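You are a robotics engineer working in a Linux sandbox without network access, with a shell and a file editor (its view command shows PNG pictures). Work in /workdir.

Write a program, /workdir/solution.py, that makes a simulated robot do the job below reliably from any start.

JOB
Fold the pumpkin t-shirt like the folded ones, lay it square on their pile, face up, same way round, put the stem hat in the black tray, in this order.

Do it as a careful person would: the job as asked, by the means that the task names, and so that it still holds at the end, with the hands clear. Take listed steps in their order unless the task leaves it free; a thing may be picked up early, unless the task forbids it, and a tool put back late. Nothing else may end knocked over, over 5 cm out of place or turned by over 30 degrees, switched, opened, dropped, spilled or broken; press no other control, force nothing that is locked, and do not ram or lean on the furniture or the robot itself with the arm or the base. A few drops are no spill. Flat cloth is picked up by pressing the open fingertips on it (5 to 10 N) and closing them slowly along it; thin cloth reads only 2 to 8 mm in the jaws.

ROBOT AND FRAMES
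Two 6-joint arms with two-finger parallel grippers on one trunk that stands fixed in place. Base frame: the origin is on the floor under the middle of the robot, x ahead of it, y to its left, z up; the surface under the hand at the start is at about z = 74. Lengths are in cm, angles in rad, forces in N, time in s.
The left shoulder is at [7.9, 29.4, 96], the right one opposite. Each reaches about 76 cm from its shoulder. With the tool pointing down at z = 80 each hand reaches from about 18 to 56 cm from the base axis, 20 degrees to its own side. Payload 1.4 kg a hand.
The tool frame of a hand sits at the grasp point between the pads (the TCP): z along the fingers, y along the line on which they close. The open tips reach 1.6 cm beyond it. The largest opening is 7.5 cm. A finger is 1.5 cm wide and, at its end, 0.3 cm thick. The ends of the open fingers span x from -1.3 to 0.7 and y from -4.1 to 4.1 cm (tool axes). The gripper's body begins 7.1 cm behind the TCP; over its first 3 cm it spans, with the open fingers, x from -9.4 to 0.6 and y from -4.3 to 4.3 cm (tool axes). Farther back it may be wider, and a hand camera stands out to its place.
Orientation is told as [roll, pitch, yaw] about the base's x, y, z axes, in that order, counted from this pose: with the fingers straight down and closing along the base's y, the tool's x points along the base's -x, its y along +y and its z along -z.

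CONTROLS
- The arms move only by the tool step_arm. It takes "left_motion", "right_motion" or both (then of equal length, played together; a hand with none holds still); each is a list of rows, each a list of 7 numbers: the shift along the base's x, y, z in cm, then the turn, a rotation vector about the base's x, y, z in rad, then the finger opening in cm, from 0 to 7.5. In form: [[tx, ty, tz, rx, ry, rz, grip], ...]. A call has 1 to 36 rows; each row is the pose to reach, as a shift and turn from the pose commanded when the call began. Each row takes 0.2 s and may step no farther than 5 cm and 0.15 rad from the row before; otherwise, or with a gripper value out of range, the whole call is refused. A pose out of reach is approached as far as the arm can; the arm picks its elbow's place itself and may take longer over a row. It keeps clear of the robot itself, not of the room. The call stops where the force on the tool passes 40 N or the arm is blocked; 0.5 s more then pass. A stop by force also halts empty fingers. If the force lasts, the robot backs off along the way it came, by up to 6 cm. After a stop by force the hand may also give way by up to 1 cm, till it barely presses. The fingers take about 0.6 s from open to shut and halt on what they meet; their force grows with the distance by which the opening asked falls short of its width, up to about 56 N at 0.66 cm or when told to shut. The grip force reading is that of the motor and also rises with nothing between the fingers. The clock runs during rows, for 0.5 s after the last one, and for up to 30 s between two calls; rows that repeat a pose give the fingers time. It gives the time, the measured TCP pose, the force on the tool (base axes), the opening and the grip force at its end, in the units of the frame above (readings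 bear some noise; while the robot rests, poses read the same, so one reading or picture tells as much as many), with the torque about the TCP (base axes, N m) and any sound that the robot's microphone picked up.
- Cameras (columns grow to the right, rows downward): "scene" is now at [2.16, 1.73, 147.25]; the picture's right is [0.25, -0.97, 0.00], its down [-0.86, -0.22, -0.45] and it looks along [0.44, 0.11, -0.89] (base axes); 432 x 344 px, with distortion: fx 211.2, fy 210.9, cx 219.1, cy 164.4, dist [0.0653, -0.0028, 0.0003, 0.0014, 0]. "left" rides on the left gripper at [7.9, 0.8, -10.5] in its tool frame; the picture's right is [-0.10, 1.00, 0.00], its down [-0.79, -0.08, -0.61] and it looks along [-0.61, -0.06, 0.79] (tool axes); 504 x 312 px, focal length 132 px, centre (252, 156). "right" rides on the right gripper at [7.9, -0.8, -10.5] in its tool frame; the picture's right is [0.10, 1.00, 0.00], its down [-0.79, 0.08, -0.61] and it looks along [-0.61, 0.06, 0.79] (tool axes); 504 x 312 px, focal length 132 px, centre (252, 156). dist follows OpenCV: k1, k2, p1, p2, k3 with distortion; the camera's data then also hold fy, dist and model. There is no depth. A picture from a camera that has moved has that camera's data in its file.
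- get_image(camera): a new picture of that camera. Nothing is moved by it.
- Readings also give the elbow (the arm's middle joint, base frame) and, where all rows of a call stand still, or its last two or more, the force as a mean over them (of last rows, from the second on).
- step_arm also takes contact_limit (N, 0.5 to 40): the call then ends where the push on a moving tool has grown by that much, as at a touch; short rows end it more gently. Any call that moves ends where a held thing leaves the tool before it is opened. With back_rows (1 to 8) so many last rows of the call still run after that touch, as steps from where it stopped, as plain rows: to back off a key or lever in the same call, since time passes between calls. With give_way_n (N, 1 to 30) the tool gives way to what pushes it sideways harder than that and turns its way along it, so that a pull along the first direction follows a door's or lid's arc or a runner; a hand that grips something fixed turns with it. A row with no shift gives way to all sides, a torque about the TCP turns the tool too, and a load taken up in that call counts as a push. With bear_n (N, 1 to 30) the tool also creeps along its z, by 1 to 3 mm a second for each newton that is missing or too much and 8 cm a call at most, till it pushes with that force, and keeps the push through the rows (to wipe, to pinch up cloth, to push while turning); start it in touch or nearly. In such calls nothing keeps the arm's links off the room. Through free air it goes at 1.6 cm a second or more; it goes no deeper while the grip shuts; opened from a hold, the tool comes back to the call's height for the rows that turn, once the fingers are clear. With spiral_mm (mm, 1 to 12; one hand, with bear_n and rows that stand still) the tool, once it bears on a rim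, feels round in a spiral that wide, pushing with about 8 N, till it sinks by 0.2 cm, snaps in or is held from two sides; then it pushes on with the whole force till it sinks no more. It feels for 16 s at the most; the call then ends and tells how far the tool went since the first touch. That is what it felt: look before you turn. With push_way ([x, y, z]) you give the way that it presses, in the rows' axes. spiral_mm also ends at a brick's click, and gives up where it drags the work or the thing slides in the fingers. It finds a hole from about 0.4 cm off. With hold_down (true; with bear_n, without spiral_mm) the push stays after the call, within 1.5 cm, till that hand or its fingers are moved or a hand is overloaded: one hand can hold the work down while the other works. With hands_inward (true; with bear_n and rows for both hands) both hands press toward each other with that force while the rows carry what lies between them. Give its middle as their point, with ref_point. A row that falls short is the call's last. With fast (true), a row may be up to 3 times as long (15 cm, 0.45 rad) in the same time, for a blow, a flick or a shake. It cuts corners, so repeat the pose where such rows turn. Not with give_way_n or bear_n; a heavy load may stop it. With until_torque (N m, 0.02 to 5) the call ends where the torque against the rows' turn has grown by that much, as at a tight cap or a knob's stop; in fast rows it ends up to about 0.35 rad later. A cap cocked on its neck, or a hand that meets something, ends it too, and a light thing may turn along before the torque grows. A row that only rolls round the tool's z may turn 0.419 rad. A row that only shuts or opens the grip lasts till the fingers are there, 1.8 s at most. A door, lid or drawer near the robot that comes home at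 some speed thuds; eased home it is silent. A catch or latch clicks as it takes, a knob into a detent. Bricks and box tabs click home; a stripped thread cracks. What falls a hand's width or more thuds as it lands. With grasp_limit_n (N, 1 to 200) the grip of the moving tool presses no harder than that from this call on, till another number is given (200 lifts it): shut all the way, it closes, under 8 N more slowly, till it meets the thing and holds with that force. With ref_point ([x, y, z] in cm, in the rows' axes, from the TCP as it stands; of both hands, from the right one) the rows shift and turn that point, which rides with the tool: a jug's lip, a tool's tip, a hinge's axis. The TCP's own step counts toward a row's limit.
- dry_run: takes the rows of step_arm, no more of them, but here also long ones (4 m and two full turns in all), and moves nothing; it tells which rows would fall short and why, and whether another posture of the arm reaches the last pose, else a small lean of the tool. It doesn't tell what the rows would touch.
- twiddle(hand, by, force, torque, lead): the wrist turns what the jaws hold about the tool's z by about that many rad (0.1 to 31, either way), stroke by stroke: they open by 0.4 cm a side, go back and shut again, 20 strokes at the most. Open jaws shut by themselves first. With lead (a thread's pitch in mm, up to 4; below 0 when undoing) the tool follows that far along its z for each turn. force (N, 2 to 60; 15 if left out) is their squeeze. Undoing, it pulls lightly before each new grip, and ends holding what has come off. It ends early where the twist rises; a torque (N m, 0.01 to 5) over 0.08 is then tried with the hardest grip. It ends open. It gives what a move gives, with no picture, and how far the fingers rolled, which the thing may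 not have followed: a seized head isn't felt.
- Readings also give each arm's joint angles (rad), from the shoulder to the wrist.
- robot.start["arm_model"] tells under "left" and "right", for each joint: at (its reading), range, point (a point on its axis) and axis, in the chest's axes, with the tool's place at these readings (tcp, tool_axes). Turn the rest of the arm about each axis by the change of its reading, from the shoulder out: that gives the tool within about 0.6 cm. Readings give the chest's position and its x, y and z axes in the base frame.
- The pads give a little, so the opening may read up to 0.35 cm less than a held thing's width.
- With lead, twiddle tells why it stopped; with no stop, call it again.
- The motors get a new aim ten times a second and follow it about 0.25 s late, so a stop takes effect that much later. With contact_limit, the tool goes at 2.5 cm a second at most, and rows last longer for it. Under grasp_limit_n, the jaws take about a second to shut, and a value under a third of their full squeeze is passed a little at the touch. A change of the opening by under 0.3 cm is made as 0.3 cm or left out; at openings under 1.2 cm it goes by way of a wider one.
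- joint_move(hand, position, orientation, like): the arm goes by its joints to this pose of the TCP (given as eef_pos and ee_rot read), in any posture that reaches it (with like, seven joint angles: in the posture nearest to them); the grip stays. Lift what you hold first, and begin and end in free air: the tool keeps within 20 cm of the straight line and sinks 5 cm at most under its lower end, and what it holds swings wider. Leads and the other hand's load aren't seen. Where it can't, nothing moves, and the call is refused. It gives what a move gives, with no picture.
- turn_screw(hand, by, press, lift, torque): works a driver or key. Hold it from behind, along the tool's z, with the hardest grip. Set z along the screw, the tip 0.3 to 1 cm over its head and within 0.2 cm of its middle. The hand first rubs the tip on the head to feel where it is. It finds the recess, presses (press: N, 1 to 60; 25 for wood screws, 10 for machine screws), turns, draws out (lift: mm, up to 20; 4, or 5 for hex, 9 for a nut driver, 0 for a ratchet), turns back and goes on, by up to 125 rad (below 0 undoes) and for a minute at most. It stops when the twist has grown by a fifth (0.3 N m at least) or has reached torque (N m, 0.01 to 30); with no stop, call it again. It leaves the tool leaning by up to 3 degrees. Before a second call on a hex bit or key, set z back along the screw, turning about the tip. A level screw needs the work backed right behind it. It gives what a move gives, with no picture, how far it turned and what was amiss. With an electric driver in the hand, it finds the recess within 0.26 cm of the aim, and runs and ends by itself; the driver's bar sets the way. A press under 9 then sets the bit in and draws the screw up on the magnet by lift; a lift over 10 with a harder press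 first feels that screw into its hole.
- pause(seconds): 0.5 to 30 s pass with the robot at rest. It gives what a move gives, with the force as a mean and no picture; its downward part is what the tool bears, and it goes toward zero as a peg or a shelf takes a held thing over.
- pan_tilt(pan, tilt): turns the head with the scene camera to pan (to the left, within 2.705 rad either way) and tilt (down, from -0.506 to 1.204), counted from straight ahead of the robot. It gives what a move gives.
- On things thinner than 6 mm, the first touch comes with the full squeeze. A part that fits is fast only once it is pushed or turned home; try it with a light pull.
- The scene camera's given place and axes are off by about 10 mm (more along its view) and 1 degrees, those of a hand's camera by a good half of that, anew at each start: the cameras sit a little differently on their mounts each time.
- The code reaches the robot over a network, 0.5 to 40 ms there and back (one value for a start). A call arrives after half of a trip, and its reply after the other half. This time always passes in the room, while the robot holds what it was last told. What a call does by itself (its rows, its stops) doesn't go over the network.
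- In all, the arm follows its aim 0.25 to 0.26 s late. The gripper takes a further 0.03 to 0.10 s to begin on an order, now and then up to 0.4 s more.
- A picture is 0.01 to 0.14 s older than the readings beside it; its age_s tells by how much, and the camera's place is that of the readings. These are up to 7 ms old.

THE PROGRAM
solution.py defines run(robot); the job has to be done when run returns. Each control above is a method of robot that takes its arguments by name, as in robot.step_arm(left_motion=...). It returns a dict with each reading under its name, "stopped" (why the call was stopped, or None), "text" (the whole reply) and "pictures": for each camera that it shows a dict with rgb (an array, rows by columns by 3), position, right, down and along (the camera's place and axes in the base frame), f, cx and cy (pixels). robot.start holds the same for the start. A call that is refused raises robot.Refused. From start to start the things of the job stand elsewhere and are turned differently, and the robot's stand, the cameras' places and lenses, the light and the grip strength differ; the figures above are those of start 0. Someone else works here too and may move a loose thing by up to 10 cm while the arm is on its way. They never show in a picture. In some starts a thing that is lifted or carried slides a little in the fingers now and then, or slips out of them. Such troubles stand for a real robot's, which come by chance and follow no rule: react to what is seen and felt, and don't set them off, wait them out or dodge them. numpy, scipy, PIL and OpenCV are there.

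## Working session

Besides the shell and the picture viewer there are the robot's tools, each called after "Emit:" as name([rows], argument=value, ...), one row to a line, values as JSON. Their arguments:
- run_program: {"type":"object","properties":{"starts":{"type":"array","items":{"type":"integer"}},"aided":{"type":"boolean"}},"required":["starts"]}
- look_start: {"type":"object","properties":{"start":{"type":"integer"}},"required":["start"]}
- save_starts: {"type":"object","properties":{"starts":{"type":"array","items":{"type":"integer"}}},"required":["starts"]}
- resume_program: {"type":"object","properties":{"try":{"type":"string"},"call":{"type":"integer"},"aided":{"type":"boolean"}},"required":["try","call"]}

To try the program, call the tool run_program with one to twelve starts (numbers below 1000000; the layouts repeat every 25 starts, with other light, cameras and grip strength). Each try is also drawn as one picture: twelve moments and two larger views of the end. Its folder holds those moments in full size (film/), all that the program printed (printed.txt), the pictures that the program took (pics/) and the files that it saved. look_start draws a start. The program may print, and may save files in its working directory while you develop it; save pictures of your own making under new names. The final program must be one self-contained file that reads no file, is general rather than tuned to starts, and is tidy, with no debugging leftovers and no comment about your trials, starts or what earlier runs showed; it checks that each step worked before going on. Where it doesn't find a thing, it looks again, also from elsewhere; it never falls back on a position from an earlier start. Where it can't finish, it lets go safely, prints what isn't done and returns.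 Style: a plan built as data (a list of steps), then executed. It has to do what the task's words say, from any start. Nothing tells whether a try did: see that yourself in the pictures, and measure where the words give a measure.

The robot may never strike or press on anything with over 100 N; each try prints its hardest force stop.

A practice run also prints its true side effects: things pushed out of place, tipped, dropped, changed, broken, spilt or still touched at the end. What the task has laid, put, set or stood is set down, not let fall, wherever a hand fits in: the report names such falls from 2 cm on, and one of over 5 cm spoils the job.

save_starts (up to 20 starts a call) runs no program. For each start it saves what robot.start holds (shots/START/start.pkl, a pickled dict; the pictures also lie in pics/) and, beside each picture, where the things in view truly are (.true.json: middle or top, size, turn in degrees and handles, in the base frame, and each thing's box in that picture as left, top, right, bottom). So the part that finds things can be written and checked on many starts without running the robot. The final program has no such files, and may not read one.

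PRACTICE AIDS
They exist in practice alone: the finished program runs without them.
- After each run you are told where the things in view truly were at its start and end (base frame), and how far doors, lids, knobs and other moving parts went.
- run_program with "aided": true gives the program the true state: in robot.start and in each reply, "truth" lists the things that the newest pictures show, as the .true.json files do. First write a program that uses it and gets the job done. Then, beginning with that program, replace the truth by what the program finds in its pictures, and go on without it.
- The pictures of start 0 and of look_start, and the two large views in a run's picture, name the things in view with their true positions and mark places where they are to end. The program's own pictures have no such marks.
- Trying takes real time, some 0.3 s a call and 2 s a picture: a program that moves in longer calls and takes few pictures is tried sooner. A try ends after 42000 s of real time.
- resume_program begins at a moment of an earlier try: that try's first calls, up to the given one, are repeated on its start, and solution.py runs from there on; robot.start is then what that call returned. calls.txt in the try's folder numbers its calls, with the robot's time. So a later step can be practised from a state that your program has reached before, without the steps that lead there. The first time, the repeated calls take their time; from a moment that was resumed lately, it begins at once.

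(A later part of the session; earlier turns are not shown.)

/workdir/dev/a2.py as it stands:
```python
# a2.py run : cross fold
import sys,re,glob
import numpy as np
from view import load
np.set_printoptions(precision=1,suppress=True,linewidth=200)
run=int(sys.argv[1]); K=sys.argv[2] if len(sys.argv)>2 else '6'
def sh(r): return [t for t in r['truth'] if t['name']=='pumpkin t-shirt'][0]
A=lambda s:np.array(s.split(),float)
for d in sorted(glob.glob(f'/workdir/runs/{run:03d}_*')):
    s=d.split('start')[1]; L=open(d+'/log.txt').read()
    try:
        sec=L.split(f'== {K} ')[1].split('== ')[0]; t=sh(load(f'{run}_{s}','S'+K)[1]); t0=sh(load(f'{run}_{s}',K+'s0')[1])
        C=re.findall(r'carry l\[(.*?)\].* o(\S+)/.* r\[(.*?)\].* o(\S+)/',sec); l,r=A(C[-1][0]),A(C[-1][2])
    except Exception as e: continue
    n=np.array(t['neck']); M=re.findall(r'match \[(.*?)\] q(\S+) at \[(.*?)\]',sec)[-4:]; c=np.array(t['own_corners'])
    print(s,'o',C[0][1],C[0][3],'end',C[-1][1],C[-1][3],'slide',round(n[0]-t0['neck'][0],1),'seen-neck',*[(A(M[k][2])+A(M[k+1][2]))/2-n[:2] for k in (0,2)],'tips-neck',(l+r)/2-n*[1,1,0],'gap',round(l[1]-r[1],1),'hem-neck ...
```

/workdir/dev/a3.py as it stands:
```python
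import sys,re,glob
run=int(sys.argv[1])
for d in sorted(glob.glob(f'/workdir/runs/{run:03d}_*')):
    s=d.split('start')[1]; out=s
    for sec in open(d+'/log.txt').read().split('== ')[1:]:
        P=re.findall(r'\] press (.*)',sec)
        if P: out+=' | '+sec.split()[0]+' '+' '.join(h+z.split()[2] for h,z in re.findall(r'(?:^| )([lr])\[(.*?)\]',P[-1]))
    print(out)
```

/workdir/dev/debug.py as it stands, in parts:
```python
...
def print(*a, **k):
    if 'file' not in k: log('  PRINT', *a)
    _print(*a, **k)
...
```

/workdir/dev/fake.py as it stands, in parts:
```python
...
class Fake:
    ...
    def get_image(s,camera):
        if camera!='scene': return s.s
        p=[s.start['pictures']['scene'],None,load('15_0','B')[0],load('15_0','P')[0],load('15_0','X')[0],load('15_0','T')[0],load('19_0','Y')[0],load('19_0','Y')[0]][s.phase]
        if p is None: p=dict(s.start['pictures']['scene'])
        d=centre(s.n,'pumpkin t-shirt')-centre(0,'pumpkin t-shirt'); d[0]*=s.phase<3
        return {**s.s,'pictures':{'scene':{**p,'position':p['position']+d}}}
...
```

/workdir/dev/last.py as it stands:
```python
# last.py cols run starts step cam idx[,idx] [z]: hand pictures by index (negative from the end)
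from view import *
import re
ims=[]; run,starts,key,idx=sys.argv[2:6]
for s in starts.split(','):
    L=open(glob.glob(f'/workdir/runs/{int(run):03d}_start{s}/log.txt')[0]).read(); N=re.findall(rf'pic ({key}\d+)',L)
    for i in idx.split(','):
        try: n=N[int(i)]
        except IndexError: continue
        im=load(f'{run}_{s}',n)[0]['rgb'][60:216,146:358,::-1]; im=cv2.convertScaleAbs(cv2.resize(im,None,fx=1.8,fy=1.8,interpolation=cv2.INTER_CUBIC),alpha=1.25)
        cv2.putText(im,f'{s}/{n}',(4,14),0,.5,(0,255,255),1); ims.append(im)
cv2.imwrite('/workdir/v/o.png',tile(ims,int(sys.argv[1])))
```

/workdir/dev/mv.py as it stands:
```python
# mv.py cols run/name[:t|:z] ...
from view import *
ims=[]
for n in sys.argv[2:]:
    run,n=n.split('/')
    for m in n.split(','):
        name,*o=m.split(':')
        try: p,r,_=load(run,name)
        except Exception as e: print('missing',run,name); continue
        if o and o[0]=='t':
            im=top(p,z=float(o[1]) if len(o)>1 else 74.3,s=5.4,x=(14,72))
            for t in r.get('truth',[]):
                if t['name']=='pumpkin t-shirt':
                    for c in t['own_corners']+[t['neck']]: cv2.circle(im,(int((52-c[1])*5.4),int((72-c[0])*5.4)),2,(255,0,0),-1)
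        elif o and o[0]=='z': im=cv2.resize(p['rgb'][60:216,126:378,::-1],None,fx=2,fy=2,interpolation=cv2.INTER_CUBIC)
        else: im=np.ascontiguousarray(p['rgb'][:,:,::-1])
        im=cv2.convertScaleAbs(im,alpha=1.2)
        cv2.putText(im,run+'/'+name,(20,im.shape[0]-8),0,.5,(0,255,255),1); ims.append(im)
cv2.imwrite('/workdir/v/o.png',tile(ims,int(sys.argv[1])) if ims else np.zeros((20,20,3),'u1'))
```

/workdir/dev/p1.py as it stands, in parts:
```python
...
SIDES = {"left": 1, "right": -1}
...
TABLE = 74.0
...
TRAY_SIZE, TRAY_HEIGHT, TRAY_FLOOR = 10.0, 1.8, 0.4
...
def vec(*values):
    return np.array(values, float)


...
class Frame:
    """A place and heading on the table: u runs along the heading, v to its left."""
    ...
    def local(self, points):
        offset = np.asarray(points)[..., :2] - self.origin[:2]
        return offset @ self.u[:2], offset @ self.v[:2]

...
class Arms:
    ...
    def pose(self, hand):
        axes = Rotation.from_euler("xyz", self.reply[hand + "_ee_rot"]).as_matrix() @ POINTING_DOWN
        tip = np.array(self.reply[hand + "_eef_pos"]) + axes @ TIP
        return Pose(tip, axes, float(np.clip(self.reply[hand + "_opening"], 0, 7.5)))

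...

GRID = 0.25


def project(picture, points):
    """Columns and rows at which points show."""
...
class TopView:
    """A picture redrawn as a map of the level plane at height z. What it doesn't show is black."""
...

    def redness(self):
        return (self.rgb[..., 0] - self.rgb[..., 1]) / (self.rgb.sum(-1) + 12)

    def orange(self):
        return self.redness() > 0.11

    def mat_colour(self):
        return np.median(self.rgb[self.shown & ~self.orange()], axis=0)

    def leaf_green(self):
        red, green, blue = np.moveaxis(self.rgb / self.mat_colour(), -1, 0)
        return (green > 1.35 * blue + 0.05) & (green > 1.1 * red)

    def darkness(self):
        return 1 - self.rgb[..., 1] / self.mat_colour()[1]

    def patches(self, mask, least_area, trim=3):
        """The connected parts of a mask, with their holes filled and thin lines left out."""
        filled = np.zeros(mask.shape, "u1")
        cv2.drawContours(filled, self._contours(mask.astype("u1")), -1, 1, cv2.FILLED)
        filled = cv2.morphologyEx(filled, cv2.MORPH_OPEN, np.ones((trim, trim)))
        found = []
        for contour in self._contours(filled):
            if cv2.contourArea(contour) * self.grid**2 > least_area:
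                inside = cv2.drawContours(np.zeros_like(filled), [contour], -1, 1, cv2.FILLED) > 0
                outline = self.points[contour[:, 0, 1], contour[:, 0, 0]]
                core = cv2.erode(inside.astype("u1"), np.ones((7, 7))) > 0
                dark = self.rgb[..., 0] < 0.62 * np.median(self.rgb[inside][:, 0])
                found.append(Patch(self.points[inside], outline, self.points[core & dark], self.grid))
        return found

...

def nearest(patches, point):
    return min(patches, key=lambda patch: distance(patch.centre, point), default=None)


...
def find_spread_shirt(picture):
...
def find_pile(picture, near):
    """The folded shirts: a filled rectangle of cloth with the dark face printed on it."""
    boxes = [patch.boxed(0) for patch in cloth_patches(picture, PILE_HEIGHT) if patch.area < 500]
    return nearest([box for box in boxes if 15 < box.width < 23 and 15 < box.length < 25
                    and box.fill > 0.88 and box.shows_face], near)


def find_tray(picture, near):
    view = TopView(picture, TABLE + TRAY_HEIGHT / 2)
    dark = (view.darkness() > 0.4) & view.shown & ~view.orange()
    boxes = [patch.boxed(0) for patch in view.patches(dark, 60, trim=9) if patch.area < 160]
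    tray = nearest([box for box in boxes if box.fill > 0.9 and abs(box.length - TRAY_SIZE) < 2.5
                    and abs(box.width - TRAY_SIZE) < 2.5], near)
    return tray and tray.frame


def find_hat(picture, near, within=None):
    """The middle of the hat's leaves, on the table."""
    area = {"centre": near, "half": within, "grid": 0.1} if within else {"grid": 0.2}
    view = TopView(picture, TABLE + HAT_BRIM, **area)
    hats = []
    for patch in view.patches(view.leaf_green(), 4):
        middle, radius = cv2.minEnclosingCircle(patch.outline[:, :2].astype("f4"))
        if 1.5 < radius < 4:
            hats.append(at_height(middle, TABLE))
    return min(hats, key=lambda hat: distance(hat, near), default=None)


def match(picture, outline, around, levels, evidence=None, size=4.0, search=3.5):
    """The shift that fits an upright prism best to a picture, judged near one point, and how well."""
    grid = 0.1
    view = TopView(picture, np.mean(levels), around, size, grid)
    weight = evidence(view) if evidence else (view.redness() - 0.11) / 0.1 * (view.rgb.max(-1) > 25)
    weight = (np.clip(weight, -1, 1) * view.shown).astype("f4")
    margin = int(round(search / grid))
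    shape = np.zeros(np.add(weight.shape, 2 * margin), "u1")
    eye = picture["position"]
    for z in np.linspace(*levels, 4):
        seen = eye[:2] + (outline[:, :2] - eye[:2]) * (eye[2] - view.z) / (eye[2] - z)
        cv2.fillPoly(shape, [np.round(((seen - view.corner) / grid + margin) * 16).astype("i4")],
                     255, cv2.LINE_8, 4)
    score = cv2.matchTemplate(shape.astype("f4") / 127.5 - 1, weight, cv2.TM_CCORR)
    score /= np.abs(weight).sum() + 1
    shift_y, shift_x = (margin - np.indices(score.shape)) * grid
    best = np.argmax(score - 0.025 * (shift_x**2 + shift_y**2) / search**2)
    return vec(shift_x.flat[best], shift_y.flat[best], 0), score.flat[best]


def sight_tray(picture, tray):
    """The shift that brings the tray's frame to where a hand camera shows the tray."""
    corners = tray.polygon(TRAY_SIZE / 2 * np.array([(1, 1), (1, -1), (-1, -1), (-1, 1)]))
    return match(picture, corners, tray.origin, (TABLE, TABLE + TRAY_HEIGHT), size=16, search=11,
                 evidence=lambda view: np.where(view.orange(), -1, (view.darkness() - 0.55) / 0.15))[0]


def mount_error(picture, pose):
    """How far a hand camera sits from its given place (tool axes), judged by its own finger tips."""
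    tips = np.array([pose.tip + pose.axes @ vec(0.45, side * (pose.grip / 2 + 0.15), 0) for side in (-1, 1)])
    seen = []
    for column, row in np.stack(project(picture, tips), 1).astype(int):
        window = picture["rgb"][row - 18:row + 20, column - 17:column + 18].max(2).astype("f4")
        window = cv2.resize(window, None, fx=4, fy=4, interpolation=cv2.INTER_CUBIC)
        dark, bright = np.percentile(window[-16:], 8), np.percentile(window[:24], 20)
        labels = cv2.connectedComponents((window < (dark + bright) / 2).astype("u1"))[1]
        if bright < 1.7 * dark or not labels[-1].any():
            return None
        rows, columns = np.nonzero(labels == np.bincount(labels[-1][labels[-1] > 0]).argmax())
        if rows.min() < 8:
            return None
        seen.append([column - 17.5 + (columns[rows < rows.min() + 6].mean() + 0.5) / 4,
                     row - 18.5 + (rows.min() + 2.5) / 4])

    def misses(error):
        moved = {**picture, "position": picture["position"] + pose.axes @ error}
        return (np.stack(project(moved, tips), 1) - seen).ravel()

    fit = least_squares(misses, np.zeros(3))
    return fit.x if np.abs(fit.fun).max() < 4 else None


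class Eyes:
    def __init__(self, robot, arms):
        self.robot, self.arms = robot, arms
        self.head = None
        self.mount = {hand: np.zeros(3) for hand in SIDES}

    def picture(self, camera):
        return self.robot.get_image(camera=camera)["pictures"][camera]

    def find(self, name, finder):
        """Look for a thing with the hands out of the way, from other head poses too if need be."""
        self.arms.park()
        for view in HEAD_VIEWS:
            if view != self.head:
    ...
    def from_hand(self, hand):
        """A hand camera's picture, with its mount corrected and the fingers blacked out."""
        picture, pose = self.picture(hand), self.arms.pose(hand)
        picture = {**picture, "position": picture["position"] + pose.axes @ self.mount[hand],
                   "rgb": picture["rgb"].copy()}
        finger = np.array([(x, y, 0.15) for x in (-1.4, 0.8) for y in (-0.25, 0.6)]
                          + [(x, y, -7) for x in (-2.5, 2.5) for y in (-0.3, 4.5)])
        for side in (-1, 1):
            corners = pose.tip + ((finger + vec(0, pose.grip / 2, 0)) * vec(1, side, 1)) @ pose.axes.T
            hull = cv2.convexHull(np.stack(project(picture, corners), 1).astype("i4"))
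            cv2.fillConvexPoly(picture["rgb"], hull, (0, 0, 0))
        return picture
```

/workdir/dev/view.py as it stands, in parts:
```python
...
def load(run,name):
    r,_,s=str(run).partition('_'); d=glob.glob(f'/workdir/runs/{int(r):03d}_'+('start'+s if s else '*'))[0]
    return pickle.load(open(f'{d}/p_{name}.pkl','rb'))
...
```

View /workdir/v/o.png

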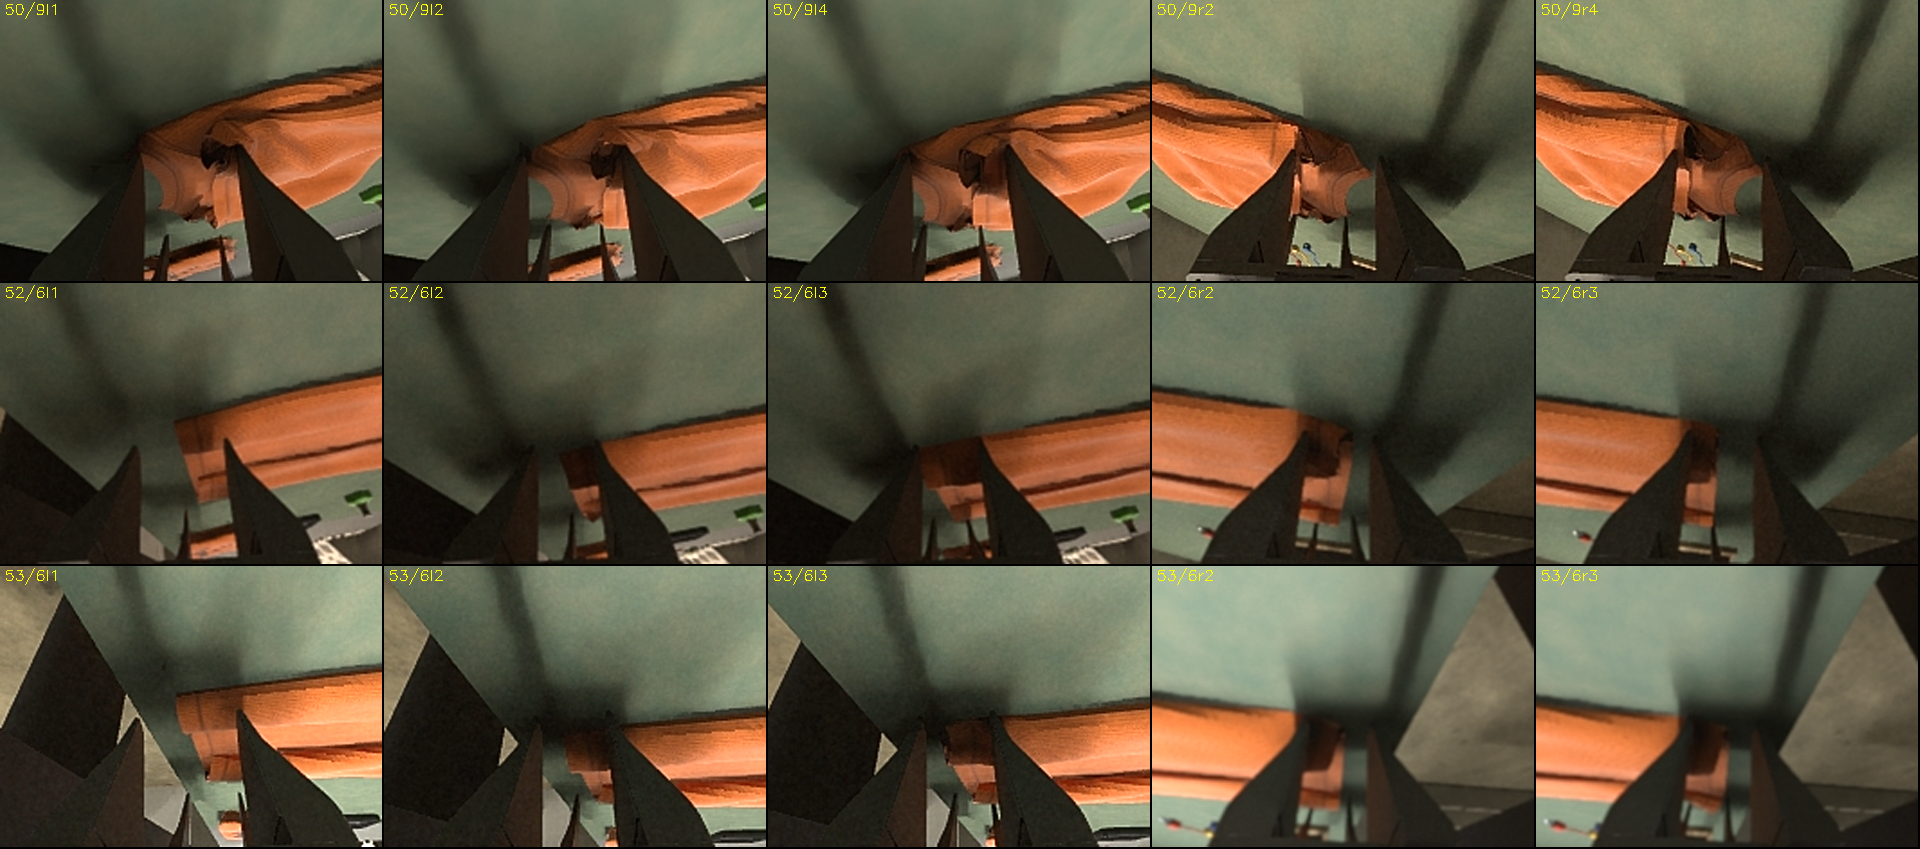

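```bash
cd /workdir/dev
sed -n '/== 10/,$p' ../runs/020_start56/log.txt | grep -v "pic 10s" | cut -d' ' -f2- | cut -c1-100 | head -42; python3 mv.py 4 20_56/10r1,10r2,10r4,S10 20_57/0s0,0s0:t
```

```text
10 put the hat in the tray (call 155) bias [0.  0.6]
 > find_hat [58.97 -9.83 74.  ]
[191] come r[59.7 -9.4 89.1][-1 -32 32] F[-4 -1 -1] o7.04/0 
[192] take_hat r[59.6 -8.7 88.6][-1 -31 32] F[-4 -2 -1] o7.04/0 
pic 10r0 [58.6, -9.2, 76.3] 0
 > find_hat [59.29 -7.85 74.  ]
[193] take_hat r[59.7 -7.5 80.1][0 -27 31] F[0 0 -1] o7.04/0 
pic 10r1 [58.6, -9.2, 76.3] 0
 > find_hat [58.8  -8.09 74.  ]
[194] take_hat r[59.7 -7.5 78.7][0 -27 31] F[2 0 0] o7.04/0 
[194] take_hat r[59.4 -7.7 76.3][0 -27 31] F[2 0 0] o7.04/0 
[197] take_hat r[59.3 -7.7 76.1][0 -27 31] F[2 0 2] o3.68/9 
[199] take_hat r[59.2 -7.8 86.6][-1 -29 32] F[4 1 0] o3.04/10 
[201] move_hat r[54.1 -21.4 89.1][1 -25 59] F[-2 -1 0] o3.04/10 
pic 10r2 [53.5, -22.5, 89.6] 3
 > match [-6.5 -8.1] q0.88 at [ 47.25 -30.13]
[202] move_hat r[47.6 -29.4 82.2][1 -25 59] F[2 -1 0] o3.04/10 
pic 10r3 [47.0, -30.2, 82.7] 3
 > match [ 9.6 11. ] q0.88 at [ 56.85 -19.13]
[205] move_hat r[57.7 -18.6 78.8][0 -27 60] F[-4 0 1] o3.04/10 
[206] move_hat r[57.6 -18.5 77.6][-1 -27 60] F[1 -1 7] o3.04/10 
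[208] move_hat r[57.5 -18.5 77.7][-1 -27 60] F[-1 0 0] o5.04/0 
[209] move_hat r[56.7 -18.4 88.2][1 -26 59] F[-2 -2 0] o5.04/0 
[213] park r[23.8 -44.7 96.4][-2 -15 -29] F[-1 0 0] o4.0/0 
 > find_hat [ 58.8 -20.9  74. ]
[222] come r[59.4 -20.6 89. ][0 -24 11] F[-4 -1 0] o7.04/0 
[223] take_hat r[59.5 -20.2 88.9][0 -25 11] F[-1 0 0] o7.04/0 
pic 10r4 [55.9, -19.8, 77.6] 29
 > find_hat [ 58.04 -18.76  74.  ]
[224] take_hat r[58.6 -18.6 80.4][0 -21 10] F[-3 0 0] o7.04/0 
pic 10r5 [55.9, -19.8, 77.6] 29
 > find_hat [ 58.26 -19.15  74.  ]
[225] take_hat r[58.8 -18.8 77.9][0 -21 10] F[1 0 0] o7.04/0 
[226] take_hat r[58.6 -19. 76.3][0 -21 10] F[-3 1 0] o7.04/0 
[231] take_hat r[58.6 -19. 76.1][1 -21 10] F[-1 -1 0] o0.04/0 
[232] take_hat r[58.4 -19. 86.7][0 -21 10] F[-1 -1 0] o0.04/0 
 PRINT Trouble in 'put the hat in the tray': the fingers missed the hat
[236] park r[23.8 -44.8 96.3][-3 -15 -29] F[-1 1 -2] o4.0/0 
 > find_hat [ 56.7 -23.3  74. ]
[243] come r[57.3 -22.8 89.2][0 -21 8] F[-5 -1 0] o6.96/0 
[243] take_hat r[57.5 -22.6 88.8][0 -21 8] F[1 0 0] o6.96/0 
pic 10r6 [54.4, -21.6, 77.4] 20
```

View /workdir/v/o.png

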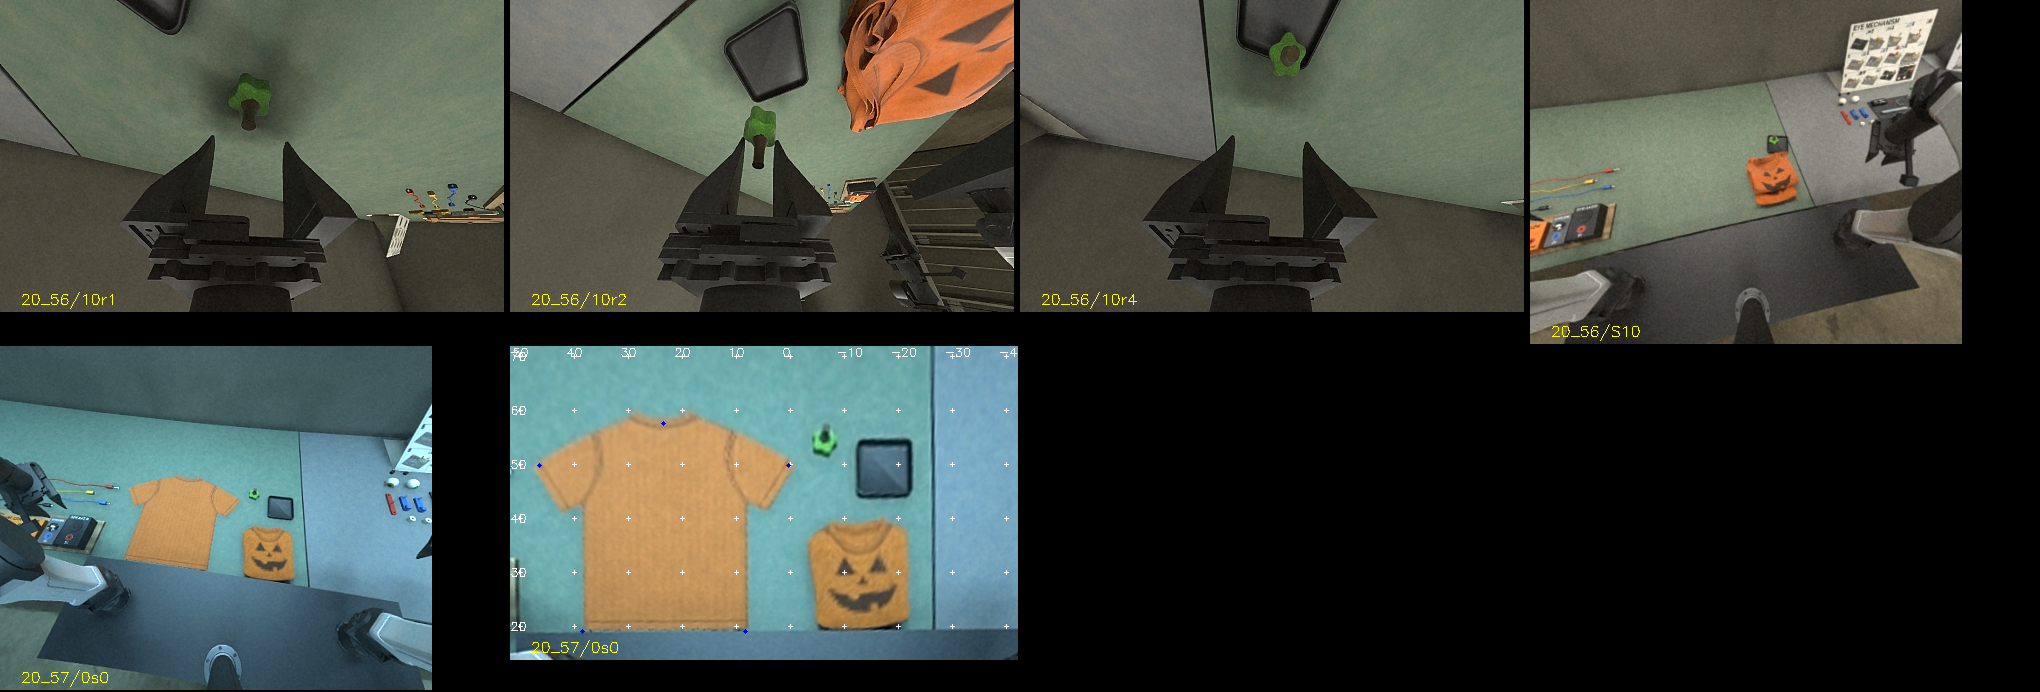

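```bash
cd /workdir/dev; for s in 50 54 55 59; do sed -n '/== 10/,$p' ../runs/020_start$s/log.txt | grep -E "o[0-3]\.[0-9]*/|find_hat|match|pic 10r0" | cut -d' ' -f3- | cut -c1-70 | sed -n '2,6p;9p' | tr '\n' ';'; echo; done
python3 - <<'EOF'
s=open('p1.py').read()
a=s.index('    def redness(self):'); b=s.index('    def patches(self')
s=s[:a]+'''    def redness(self):
        return (self.rgb[..., 0] - self.rgb[..., 1]) / (self.rgb.sum(-1) + 12)

    def orange(self):
        return self.redness() > ORANGE

    def leaf_green(self):
        red, green, blue = np.moveaxis(self.rgb / MAT, -1, 0)
        return (green > 1.35 * blue + 0.05) & (green > 1.1 * red)

    def darkness(self):
        return np.clip(1 - self.rgb.max(-1) / MAT.max(), 0, 1) * self.shown

'''+s[b:]
s=s.replace('GRID = 0.25\n','''GRID = 0.25
MAT = np.array([120, 150, 120.0])   # the colour that the mat has once a picture is white-balanced
ORANGE = 0.09                       # the redness halfway between the mat's and the cloth's
''')
s=s.replace('''def nearest(patches, point):''','''def white_balance(picture):
    """The gains that give the mat its usual colour. The mat is the least red part of the table."""
    view = TopView(picture, TABLE, (46, 10), (24, 32), 1.0)
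    colours, redness = view.rgb[view.shown], view.redness()[view.shown]
    return MAT / np.median(colours[redness <= np.percentile(redness, 40)], axis=0)


def nearest(patches, point):''')
a=s.index('def find_tray('); b=s.index('def find_hat(')
s=s[:a]+'''def find_tray(picture, near):
    """The tray shows as a square black rim with brighter ground all round it."""
    view = TopView(picture, TABLE + TRAY_HEIGHT - 0.3, near, 24)
    half = int((TRAY_SIZE / 2 + 4) / GRID)
    spots = np.stack(np.meshgrid(*[np.arange(-half, half + 1) * GRID] * 2), -1)
    found = []
    for deg in range(-45, 45, 5):
        out = np.abs(Frame(vec(0, 0), deg).local(spots)).max(0) - TRAY_SIZE / 2
        rim, ground = (-0.9 < out) & (out < 0), (0.8 < out) & (out < 1.8)
        contrast = cv2.filter2D(view.darkness(), -1, rim / rim.sum() - ground / ground.sum())
        found.append((contrast.max(), Frame(view.points.reshape(-1, 3)[contrast.argmax()], deg)))
    contrast, frame = max(found, key=lambda candidate: candidate[0])
    find_tray.contrast = contrast
    return frame if contrast > 0.3 else None


'''+s[b:]
a=s.index('def sight_tray('); b=s.index('def mount_error(')
s=s[:a]+s[b:]
s=s.replace("def match(picture, outline, around, levels, evidence=None, size=4.0, search=3.5):\n    \"\"\"The shift that fits an upright prism best","def match(picture, outline, around, levels, size=4.0, search=3.5):\n    \"\"\"The shift that fits a prism of cloth best")
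s=s.replace("""    weight = evidence(view) if evidence else (view.redness() - 0.11) / 0.1 * (view.rgb.max(-1) > 25)
    weight = (np.clip(weight, -1, 1) * view.shown).astype("f4")
""","""    weight = (np.clip((view.redness() - ORANGE) / 0.1, -1, 1) * (view.rgb.max(-1) > 25)).astype("f4")
""")
s=s.replace("""        self.mount = {hand: np.zeros(3) for hand in SIDES}

    def picture(self, camera):
        return self.robot.get_image(camera=camera)["pictures"][camera]
""","""        self.mount = {hand: np.zeros(3) for hand in SIDES}
        self.gains = {}

    def picture(self, camera):
        picture = self.robot.get_image(camera=camera)["pictures"][camera]
        if camera not in self.gains:
            self.gains[camera] = white_balance(picture)
        return {**picture, "rgb": (picture["rgb"] * self.gains[camera]).astype("f4")}
""")
s=s.replace("""        picture = {**picture, "position": picture["position"] + pose.axes @ self.mount[hand],
                   "rgb": picture["rgb"].copy()}
""","""        picture["position"] = picture["position"] + pose.axes @ self.mount[hand]
""")
open('p1.py','w').write(s)
EOF
cat > t.py <<'EOF'
exec(open('p1.py').read())
from view import load
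np.set_printoptions(precision=2,suppress=True,linewidth=200)
def bal(p,g): return {**p,'rgb':(p['rgb']*g).astype('f4')}
def red(p,c,half):
    v=TopView(p,74.3,c,half,.3); r=v.redness()[v.shown]; return np.array([np.median(r[r<.05]),np.median(r[r>.05])])
for s in range(50,62):
    p,r,_=load(f'20_{s}','0s0'); g=white_balance(p); q=bal(p,g); c=[t for t in r['truth'] if t['name']=='pumpkin t-shirt'][0]['centre']
    pile=find_pile(q,c); t=find_tray(q,pile.centre+[19,-5,0]); T=[t for t in r['truth'] if t['name']=='black tray'][0]['centre']
    out=f"{s} {g} {red(q,c,25)} shirt {find_spread_shirt(q) is not None} hat {find_hat(q,t.origin) is not None} tray {t.origin[:2]-T[:2]} {find_tray.contrast:.2f}"
    if s!=57:
        G={}
        for h in 'lr':
            p=load(f'20_{s}',f'1{h}0')[0]; G[h]=white_balance(p); out+=f" {h}{red(bal(p,G[h]),c,25)}"
        for n in ('10r2','10r3','S10'):
            try: p,r,_=load(f'20_{s}',n)
            except: continue
            t=find_tray(bal(p,g if n[0]=='S' else G['r']),T); out+=f" |{t and t.origin[:2]-T[:2]} {find_tray.contrast:.2f}"
    print(out)
EOF
python3 t.py
```

```text
10r0 [62.2, -5.8, 76.3] 0;> find_hat [62.03 -5.65 74.  ];> find_hat [62.17 -5.92 74.  ];take_hat r[63.1 -5.3 76.6][0 -37 24] F[0 0 2] o1.59/12 ;take_hat r[62.7 -5.8 86.3][0 -38 24] F[2 1 0] o1.37/9 ;move_hat r[47.8 -20.9 82.9][-1 -36 71] F[0 -1 -1] o1.26/11 ;
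10r0 [55.1, -15.7, 76.3] 0;> find_hat [ 54.39 -16.98  74.  ];> find_hat [ 54.19 -16.79  74.  ];take_hat r[54.7 -16.9 76. ][-1 -21 21] F[0 0 2] o1.15/13 ;take_hat r[54.2 -17. 86.3][-1 -20 21] F[-1 0 -1] o0.8/14 ;move_hat r[39.1 -32.3 81.9][-1 -20 2] F[2 0 0] o0.8/15 ;
10r0 [52.9, -11.2, 76.3] 0;> find_hat [ 52.65 -11.65  74.  ];> find_hat [ 52.69 -11.41  74.  ];take_hat r[53.3 -11.2 76.4][0 -21 22] F[2 1 0] o1.25/10 ;take_hat r[52.7 -11.6 86.6][0 -19 22] F[-1 0 -1] o1.03/9 ;move_hat r[38.4 -27.1 82.3][0 -20 10] F[2 0 0] o1.03/10 ;
10r0 [55.5, 1.6, 76.3] 0;> find_hat [55.6   2.76 74.  ];> find_hat [55.19  2.58 74.  ];take_hat r[56.4 3.2 76.8][0 -31 33] F[0 -2 4] o1.18/10 ;take_hat r[55.7 2.8 86.7][1 -33 33] F[4 2 0] o0.91/10 ;move_hat r[48. -15.3 82.8][1 -30 48] F[-1 0 0] o0.91/11 ;
50 [1.07 1.24 1.3 ] [-0.07  0.2 ] shirt True hat True tray [-1.07 -0.86] 0.56 l[-0.07  0.18] r[-0.07  0.18] |[0.75 1.  ] 0.69 |[0.5 0. ] 0.68 |[-1.   -0.75] 0.55Traceback (most recent call last):
  File "/workdir/dev/t.py", line 9, in <module>
    pile=find_pile(q,c); t=find_tray(q,pile.centre+[19,-5,0]); T=[t for t in r['truth'] if t['name']=='black tray'][0]['centre']
                                                                 ~~~~~~~~~~~~~~~~~~~~~~~~~~~~~~~~~~~~~~~~~~~~~~~~~~^^^
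IndexError: list index out of range
```

```bash
cd /workdir; ls dev; wc -l dev/p1.py dev/p2.py dev/debug.py
```

```text
a1.py
a2.py
a3.py
cal.py
debug.py
e1.py
e10.py
e11.py
e12.py
e2.py
e3.py
e4.py
e5.py
e6.py
e7.py
e8.py
e9.py
fake.py
grid.py
k2.py
kin.py
last.py
lg.sh
lib0.py
lib1.py
lib2.py
lib3.py
lib4.py
log.txt
mk.sh
mv.py
p1.py
p2.py
pr.py
sv.py
t.py
t2.py
t3.py
tv.py
var.py
view.py
  543 dev/p1.py
  536 dev/p2.py
   91 dev/debug.py
 1170 total
```

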